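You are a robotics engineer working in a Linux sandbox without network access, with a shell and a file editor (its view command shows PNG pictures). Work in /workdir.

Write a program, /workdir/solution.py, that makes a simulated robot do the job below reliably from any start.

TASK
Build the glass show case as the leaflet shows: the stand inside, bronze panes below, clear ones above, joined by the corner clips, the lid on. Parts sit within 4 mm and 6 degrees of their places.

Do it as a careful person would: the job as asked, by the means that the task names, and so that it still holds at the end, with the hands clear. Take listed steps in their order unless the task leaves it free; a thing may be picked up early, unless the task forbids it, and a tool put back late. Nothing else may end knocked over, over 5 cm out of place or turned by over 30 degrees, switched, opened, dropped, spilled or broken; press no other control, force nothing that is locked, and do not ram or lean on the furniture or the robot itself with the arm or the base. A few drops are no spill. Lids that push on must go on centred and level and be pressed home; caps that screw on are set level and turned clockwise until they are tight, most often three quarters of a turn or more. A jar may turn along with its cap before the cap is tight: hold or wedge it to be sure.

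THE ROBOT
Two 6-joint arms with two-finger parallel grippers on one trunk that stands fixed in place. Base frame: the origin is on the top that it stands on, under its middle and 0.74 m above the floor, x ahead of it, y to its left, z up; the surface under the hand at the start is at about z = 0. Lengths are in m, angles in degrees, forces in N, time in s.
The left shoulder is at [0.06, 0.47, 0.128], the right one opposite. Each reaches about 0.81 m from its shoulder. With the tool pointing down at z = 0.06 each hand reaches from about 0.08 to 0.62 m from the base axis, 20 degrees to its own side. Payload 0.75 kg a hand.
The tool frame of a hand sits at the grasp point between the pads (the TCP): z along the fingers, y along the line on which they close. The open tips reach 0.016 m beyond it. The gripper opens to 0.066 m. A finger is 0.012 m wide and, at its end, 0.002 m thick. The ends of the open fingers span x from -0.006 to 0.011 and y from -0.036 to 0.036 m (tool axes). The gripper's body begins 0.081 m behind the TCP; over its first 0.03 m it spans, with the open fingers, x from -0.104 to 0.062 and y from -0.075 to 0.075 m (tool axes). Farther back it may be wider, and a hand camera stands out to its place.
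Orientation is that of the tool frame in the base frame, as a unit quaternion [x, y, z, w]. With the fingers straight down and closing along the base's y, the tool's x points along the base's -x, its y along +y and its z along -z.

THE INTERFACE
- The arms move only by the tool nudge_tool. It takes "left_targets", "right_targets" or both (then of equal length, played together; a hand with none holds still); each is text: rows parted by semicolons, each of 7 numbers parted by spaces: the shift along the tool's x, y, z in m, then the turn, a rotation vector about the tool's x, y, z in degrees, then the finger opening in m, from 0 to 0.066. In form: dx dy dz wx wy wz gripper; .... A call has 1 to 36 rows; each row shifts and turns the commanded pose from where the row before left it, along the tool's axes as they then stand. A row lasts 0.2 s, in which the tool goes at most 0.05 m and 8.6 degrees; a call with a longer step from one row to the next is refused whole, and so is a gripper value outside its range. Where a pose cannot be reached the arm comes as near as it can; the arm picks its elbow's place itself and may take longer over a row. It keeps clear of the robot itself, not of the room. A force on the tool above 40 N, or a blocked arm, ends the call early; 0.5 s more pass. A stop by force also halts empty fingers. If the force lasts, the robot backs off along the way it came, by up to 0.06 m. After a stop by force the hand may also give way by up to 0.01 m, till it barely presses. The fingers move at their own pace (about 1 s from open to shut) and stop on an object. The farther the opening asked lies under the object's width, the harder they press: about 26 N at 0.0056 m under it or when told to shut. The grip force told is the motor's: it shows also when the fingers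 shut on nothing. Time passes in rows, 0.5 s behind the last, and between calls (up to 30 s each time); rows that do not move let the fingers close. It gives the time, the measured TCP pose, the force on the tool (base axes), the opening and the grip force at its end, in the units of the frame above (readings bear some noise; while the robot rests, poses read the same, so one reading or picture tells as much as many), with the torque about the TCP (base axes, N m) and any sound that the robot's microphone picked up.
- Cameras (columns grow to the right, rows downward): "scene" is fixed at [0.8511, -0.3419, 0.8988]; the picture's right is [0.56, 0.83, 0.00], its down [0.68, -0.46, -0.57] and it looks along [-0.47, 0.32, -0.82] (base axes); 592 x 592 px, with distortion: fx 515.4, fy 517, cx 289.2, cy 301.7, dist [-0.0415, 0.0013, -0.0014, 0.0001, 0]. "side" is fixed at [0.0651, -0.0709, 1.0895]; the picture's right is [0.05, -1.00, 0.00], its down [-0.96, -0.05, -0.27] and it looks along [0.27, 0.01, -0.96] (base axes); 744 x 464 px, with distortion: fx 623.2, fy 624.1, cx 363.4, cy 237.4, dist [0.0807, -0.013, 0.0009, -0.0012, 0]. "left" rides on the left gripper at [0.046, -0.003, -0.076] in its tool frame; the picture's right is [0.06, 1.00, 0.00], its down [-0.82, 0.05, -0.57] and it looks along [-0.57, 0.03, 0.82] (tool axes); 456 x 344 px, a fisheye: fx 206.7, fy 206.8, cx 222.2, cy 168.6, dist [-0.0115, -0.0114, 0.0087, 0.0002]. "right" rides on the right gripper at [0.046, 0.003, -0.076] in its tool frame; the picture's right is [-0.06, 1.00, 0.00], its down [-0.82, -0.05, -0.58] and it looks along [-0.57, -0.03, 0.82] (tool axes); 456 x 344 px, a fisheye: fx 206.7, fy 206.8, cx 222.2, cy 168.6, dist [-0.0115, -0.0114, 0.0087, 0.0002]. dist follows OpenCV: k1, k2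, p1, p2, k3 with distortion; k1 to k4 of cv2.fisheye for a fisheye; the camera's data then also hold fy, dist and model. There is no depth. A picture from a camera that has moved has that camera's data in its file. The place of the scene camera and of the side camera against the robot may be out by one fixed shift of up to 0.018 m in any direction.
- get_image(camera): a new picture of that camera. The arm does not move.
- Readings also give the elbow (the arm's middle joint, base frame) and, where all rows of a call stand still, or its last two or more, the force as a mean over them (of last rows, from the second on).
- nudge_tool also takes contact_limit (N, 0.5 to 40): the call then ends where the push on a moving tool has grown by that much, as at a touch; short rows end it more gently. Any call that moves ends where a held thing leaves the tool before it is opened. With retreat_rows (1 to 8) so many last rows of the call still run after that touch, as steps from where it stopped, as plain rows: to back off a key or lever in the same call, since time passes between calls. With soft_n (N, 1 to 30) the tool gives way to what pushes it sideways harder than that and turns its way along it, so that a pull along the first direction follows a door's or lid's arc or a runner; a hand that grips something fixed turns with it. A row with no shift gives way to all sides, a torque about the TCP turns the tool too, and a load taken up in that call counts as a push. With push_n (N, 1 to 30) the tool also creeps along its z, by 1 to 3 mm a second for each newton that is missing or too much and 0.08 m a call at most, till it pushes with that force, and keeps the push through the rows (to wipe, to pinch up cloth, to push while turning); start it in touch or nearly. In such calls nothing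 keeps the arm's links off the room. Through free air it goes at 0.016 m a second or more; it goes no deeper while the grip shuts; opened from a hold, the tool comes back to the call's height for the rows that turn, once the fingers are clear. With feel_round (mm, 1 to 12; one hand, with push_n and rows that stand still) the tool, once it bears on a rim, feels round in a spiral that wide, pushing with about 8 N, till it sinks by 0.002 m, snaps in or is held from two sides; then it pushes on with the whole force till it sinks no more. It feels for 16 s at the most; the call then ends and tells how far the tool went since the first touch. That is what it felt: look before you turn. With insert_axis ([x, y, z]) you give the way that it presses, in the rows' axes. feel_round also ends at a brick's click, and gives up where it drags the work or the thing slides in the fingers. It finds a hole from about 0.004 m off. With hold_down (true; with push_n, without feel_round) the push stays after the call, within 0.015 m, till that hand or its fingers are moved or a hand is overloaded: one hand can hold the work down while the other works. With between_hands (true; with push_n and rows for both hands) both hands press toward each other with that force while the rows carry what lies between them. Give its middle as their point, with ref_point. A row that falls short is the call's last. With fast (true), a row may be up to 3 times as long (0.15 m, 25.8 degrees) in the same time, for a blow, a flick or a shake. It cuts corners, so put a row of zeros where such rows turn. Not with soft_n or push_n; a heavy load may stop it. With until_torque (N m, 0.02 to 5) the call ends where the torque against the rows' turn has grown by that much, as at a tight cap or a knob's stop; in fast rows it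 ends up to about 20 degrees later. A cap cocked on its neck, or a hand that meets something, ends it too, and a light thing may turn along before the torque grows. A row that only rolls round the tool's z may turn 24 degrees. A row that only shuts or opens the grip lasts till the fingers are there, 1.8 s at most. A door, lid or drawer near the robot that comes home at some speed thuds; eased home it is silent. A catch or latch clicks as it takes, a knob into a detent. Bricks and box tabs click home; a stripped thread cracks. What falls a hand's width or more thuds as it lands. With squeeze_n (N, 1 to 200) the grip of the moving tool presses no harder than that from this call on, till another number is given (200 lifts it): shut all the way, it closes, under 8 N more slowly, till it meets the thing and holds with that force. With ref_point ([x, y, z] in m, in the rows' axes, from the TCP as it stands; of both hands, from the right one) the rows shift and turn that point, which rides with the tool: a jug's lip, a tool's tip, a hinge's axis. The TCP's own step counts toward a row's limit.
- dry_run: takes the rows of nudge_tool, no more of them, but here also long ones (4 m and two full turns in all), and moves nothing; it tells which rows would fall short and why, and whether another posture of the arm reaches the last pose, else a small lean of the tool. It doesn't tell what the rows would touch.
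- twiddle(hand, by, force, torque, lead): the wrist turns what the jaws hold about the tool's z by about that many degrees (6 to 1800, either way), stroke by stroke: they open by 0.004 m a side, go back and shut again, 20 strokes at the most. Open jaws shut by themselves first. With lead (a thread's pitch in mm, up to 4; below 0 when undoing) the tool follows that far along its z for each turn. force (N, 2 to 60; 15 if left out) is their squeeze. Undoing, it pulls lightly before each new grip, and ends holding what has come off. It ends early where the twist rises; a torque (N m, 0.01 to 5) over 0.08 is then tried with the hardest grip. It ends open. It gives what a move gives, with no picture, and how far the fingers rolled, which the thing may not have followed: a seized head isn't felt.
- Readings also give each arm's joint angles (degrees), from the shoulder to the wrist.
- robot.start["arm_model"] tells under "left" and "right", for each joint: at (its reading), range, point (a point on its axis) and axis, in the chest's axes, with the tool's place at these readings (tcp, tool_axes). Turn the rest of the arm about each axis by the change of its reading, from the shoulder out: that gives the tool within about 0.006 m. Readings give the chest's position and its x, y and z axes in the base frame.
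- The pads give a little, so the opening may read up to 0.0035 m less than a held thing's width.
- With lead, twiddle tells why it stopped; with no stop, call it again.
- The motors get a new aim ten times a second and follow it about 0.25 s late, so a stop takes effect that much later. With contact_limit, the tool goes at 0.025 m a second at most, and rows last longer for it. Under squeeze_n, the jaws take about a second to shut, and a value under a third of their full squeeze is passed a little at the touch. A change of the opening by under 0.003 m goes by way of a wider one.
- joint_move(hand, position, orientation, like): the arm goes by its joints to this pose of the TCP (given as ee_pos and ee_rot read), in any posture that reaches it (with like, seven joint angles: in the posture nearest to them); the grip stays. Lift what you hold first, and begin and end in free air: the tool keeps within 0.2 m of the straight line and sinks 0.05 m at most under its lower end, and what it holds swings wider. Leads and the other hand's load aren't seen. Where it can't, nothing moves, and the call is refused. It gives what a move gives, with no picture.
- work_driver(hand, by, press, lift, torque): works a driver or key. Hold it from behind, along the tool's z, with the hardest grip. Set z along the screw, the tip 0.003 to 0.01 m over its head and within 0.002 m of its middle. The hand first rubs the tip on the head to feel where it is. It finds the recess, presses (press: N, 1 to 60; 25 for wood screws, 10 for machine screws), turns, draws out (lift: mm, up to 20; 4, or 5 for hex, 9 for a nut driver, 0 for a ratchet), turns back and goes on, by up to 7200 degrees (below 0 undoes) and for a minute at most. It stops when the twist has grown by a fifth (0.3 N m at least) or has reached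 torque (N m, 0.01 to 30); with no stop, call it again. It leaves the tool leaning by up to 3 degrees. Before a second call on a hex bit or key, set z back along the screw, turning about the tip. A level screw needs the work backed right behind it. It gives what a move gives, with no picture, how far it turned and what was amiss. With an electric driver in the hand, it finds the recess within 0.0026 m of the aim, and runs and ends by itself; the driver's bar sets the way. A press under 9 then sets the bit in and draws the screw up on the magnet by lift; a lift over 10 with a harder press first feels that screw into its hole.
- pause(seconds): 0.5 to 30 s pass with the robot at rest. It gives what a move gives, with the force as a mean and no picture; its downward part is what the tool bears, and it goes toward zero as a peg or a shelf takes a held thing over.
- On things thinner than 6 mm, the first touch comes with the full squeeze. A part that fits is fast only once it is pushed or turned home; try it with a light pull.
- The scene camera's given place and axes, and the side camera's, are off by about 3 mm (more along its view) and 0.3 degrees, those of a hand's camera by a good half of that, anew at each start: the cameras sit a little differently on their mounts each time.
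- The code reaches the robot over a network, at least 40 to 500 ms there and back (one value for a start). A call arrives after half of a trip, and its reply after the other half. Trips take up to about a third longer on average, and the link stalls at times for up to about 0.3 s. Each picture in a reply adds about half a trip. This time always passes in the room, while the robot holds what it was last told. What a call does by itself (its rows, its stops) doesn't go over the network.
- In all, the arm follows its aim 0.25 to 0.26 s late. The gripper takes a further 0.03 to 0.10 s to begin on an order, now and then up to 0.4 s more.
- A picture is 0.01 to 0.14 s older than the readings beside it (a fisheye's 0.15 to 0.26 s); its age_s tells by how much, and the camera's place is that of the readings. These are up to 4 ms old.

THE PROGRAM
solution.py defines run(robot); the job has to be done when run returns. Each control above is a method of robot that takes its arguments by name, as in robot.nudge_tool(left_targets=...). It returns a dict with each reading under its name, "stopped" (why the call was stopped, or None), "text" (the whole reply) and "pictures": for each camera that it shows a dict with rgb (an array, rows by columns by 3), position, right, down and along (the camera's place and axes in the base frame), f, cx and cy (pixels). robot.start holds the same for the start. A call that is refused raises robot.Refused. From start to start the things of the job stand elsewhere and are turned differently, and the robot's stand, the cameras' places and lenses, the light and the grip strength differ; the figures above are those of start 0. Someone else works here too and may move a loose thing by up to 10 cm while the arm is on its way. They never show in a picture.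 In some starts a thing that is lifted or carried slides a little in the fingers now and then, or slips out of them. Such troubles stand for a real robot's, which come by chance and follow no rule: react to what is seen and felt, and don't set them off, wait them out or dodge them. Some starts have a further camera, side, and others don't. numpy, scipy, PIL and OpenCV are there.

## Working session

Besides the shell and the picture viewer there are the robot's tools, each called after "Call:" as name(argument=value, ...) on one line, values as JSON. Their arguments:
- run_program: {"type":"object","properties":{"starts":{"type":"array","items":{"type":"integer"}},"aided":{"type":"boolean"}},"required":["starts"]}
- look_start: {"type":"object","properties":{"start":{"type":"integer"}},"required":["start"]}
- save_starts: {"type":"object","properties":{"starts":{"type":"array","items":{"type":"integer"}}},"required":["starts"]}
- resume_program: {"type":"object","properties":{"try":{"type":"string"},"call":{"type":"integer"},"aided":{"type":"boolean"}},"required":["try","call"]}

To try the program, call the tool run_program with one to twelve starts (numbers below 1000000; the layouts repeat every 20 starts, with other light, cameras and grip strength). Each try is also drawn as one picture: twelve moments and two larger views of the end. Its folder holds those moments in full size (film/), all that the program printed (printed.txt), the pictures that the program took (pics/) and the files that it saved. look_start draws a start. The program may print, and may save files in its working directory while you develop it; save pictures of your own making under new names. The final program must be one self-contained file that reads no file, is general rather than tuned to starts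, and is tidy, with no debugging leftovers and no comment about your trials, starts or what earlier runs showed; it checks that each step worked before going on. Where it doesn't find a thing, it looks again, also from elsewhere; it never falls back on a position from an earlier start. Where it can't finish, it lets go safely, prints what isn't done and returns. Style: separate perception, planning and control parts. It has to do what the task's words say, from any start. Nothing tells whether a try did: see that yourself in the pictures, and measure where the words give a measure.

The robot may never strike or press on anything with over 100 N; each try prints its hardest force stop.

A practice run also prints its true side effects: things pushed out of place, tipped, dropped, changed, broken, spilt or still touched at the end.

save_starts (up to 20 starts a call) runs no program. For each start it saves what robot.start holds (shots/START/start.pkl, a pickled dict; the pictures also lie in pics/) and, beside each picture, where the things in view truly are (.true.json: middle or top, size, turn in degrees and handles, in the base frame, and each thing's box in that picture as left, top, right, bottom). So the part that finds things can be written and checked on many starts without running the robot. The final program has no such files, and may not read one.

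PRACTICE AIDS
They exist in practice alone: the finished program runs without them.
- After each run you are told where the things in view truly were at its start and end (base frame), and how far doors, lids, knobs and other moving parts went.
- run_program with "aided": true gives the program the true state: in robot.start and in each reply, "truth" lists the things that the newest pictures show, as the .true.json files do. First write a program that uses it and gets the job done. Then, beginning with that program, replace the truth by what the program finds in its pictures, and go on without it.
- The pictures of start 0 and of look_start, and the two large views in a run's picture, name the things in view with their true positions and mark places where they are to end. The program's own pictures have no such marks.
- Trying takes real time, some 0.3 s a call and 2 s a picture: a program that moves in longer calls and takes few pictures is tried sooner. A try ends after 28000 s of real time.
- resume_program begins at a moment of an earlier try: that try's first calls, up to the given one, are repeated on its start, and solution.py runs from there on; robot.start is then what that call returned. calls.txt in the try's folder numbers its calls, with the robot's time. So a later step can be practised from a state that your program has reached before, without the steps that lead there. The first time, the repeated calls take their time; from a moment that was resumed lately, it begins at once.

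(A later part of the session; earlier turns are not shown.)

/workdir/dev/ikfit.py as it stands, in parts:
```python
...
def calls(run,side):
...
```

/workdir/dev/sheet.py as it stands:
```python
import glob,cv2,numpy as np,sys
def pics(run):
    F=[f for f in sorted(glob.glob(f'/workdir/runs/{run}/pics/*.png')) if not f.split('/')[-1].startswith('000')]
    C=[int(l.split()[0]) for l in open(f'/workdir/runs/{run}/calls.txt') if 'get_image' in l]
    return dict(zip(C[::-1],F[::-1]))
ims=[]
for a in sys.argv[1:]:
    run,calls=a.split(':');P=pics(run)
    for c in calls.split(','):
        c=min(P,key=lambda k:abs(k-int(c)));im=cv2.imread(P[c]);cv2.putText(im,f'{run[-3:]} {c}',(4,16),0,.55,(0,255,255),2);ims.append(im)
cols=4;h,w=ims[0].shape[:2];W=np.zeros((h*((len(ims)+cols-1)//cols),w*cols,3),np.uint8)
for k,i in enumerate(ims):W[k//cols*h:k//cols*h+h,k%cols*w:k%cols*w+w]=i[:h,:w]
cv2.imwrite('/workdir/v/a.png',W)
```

```bash
cd /workdir; grep -n joint_move runs/031_start{601,611,615,616,618}/calls.txt | awk -F: '$2>4'; python3 - <<'E'
for s in (601,611,615):
    L=[l.split() for l in open(f'/workdir/runs/031_start{s}/calls.txt')]
    t=[float(l[1]) for l in L]
    print(s,[(L[i+1][0],round(t[i]),round(t[i+1]-t[i])) for i in range(len(t)-1) if t[i+1]-t[i]>14])
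E
awk '/get_image/{printf "%s ",$1}' runs/031_start615/calls.txt | cut -c1-400
```

```text
runs/031_start601/calls.txt:334:334 689.5 s joint_move
runs/031_start601/calls.txt:335:335 690.5 s joint_move
runs/031_start611/calls.txt:344:344 601.5 s joint_move
runs/031_start611/calls.txt:345:345 602.3 s joint_move
601 [('23', 50, 17), ('297', 589, 19), ('303', 615, 17), ('349', 718, 25)]
611 [('23', 43, 20), ('360', 628, 27)]
615 [('23', 40, 22)]
2 4 7 9 11 13 16 18 20 22 24 26 28 30 32 34 37 39 41 43 45 49 52 61 65 67 77 79 81 83 85 87 89 91 93 97 99 108 113 116 117 120 121 125 126 129 130 133 137 139 142 143 147 148 152 153 156 157 159 163 165 170 171 176 177 179 180 186 187 190 191 194 198 200 203 204 210 211 215 216 219 220 222 226 228 234 235 238 239 241 242 247 248 251 252 254 258 261 262 264 265 269 270 273 274 276 280 283 284 288 2
```

View /workdir/runs/031_start615/film.png

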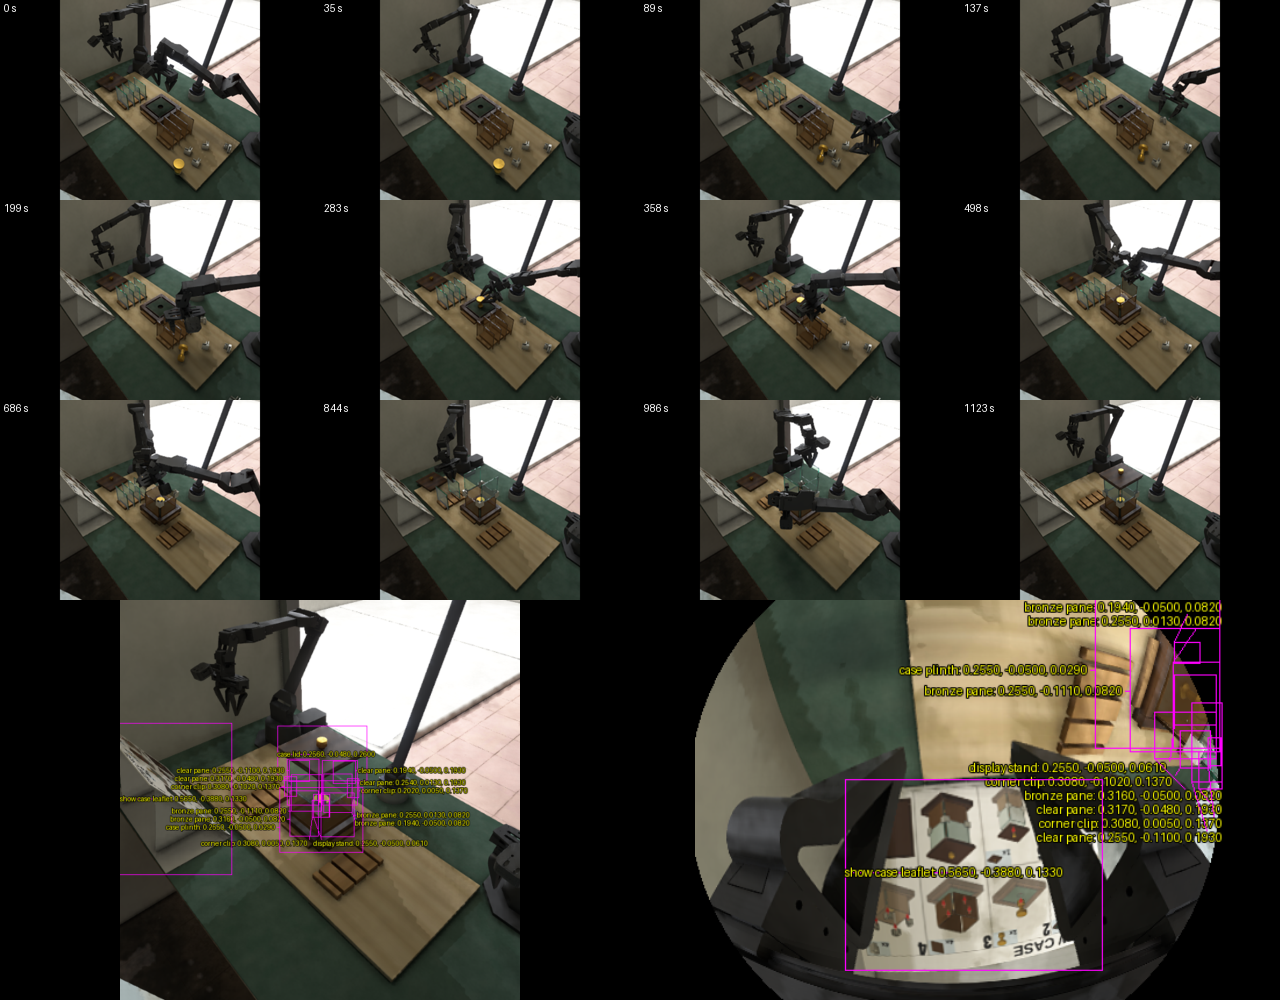

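```bash
cd /workdir; sed -n 20,36p runs/031_start615/calls.txt | tr '\n' ';'; python3 dev/sheet.py 031_start615:9,11,24,26,28,34,41,49,79,89,97,108
```

```text
20 35.0 s get_image;21 40.3 s nudge_tool;22 40.5 s get_image;23 62.0 s nudge_tool;24 62.2 s get_image;25 64.5 s nudge_tool;26 64.7 s get_image;27 68.0 s nudge_tool;28 68.1 s get_image;29 73.3 s nudge_tool;30 73.5 s get_image;31 77.5 s nudge_tool;32 77.7 s get_image;33 83.3 s nudge_tool;34 83.5 s get_image;35 86.7 s nudge_tool;36 88.9 s nudge_tool;
```

View /workdir/v/a.png

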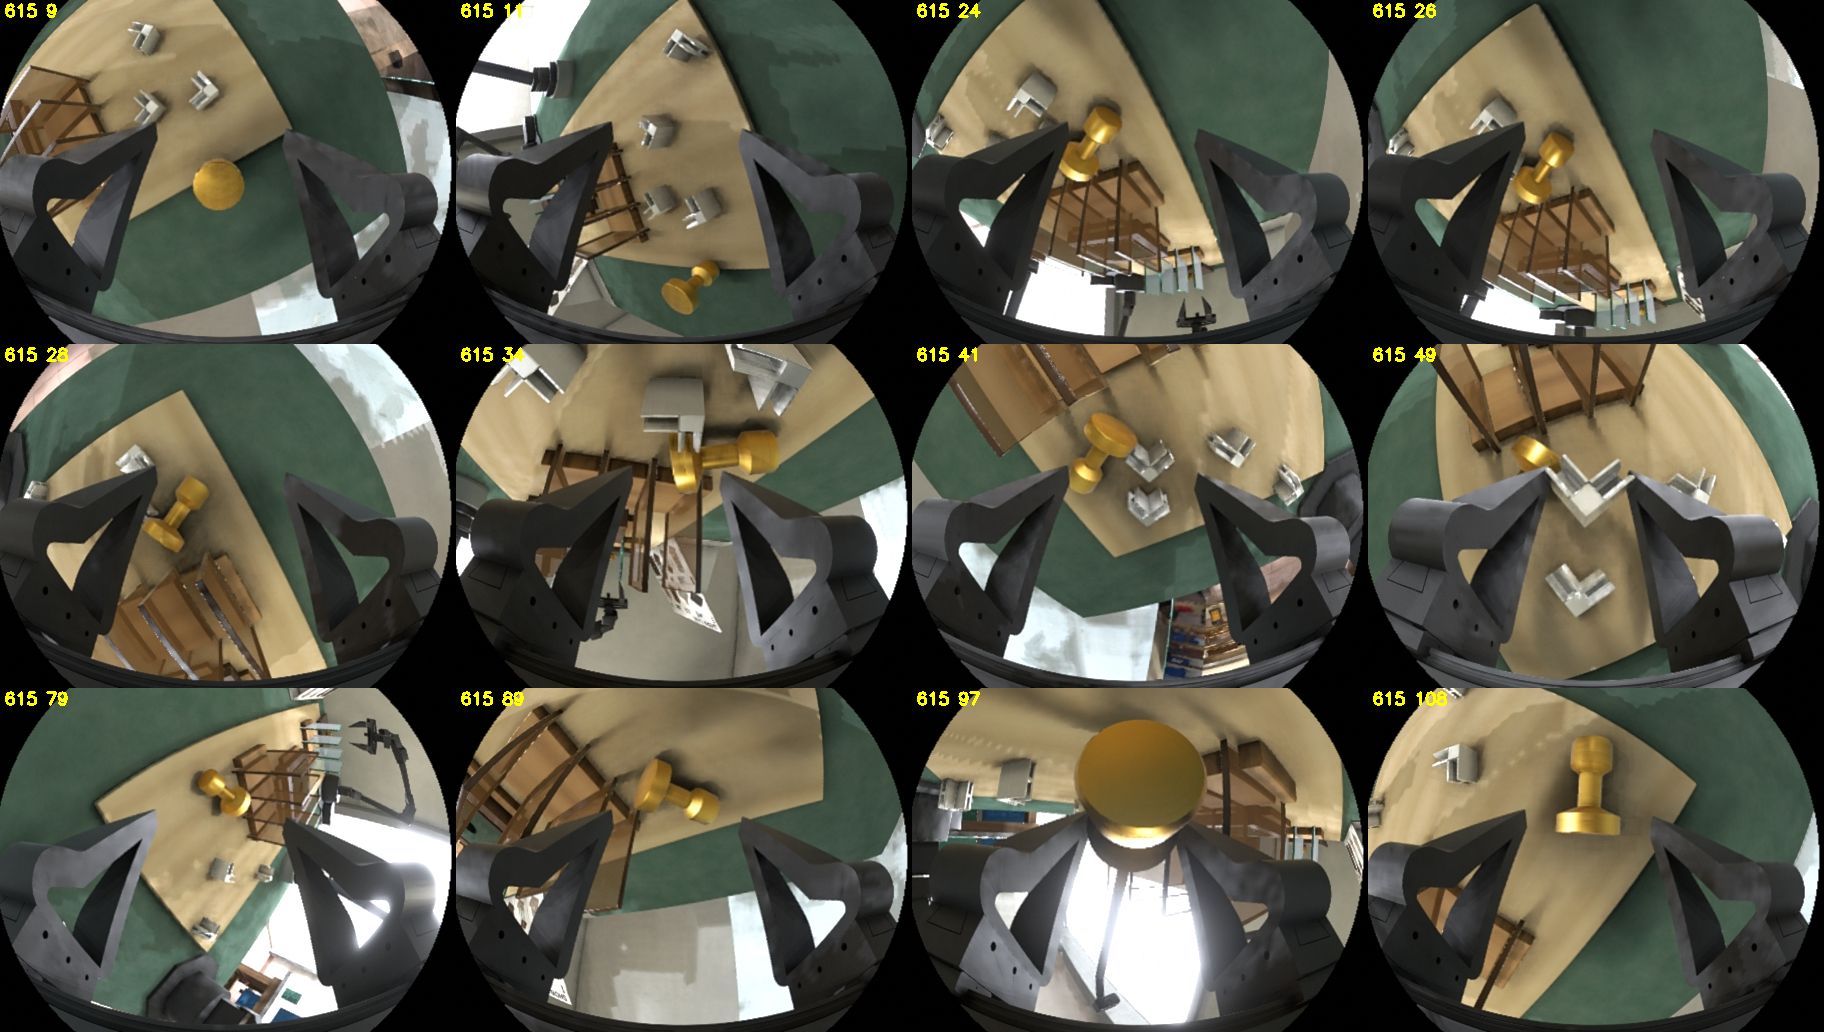

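```bash
cd /workdir; python3 dev/sheet.py 031_start601:326,332,338,342 031_start611:336,342,349,353
```

```text
(no output)
```

View /workdir/v/a.png

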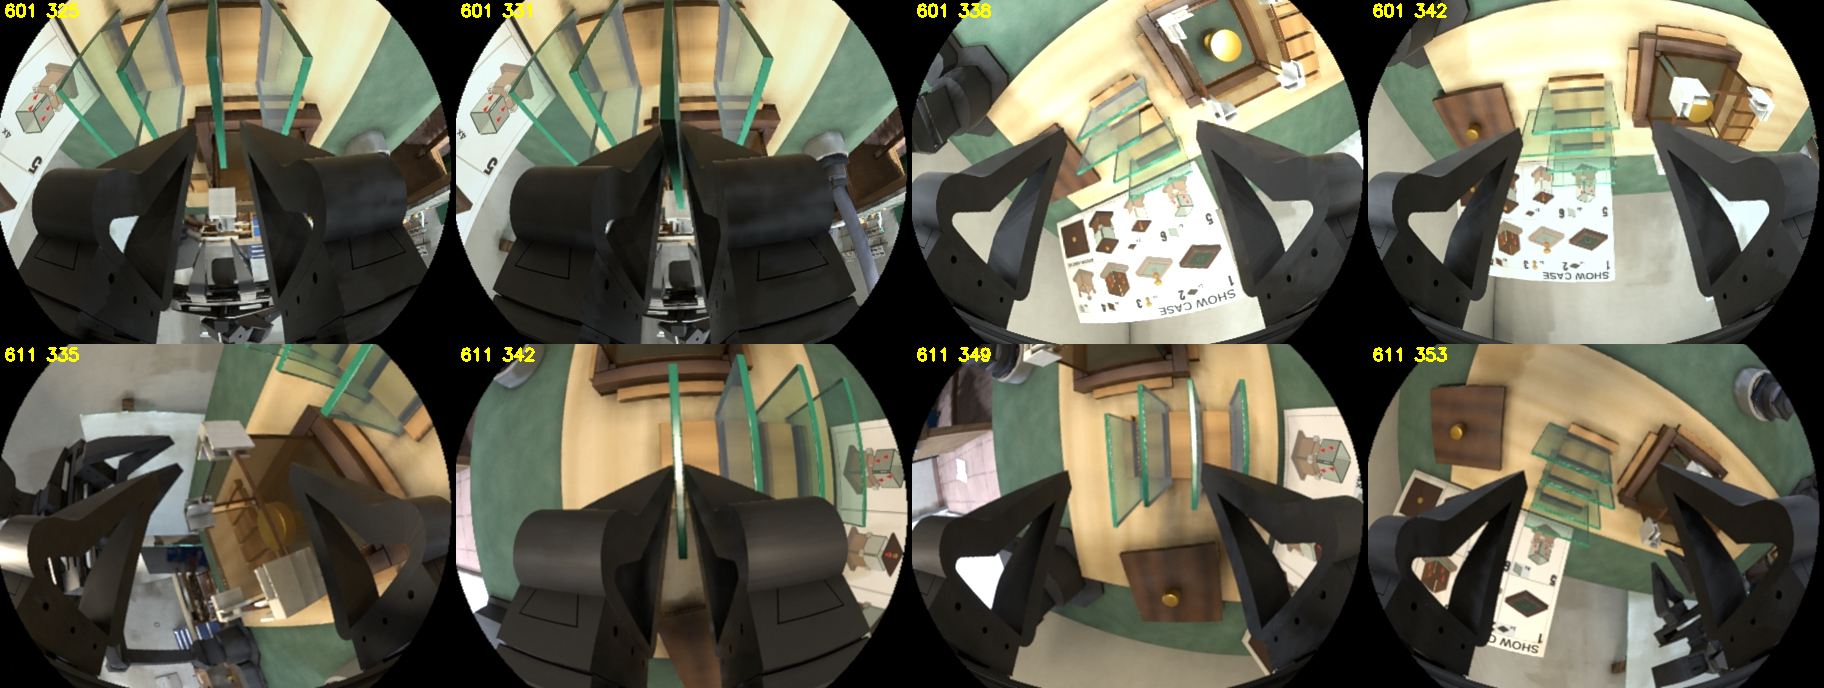

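```bash
cd /workdir; for d in runs/030_* runs/031_*; do cmp -s solution.py $d/solution.py && echo -n "same " || echo "DIFFERS $d"; done; echo; grep -n -i -E "truth|open\(|pickle|imwrite|imread|debug|todo|start [0-9]|batch [0-9]|trial|time\.sleep" solution.py; grep -n "print(" solution.py; grep -n "^# [A-Z]" solution.py; python3 dev/unused.py | head -1; cat runs/03[01]_*/printed.txt | sed 's/: stopped in row.*/: held thing left/' | sort | uniq -c | sort -rn
```

```text
same same same same same same same same same same same same same same same same same same same same same same same same 
2762:                print(f"Setback: {trouble}.")
2795:        print(f"Giving up: {reason}.")
2800:    print("Not built in: " + ", ".join(left) + "." if left else "The show case is built.")
20:# Geometry
175:# The robot: kinematics, outline and calibration
354:# Perception: pictures, and fitting edge models to them
640:# The things: their shapes (in mm), their edges as cameras see them, and how they are held and fitted
956:# Perception: what is where
1614:# Planning: postures and routes
2072:# Control
2443:# The job
unused []
     24 The show case is built.
      4 Setback: the bronze pane lay badly in the fingers.
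      3 Setback: the right arm: held thing left
      3 Setback: the clip is not where it was.
      2 Setback: there is no way to move the stand.
      2 Setback: the stand is not where it was.
      2 Setback: the clip would not go in.
      2 Setback: the clear pane lay badly in the fingers.
      1 Setback: there is no free way for the left arm.
      1 Setback: the clear pane slipped out of the right hand.
      1 Setback: the bronze pane has slid in the fingers.
```

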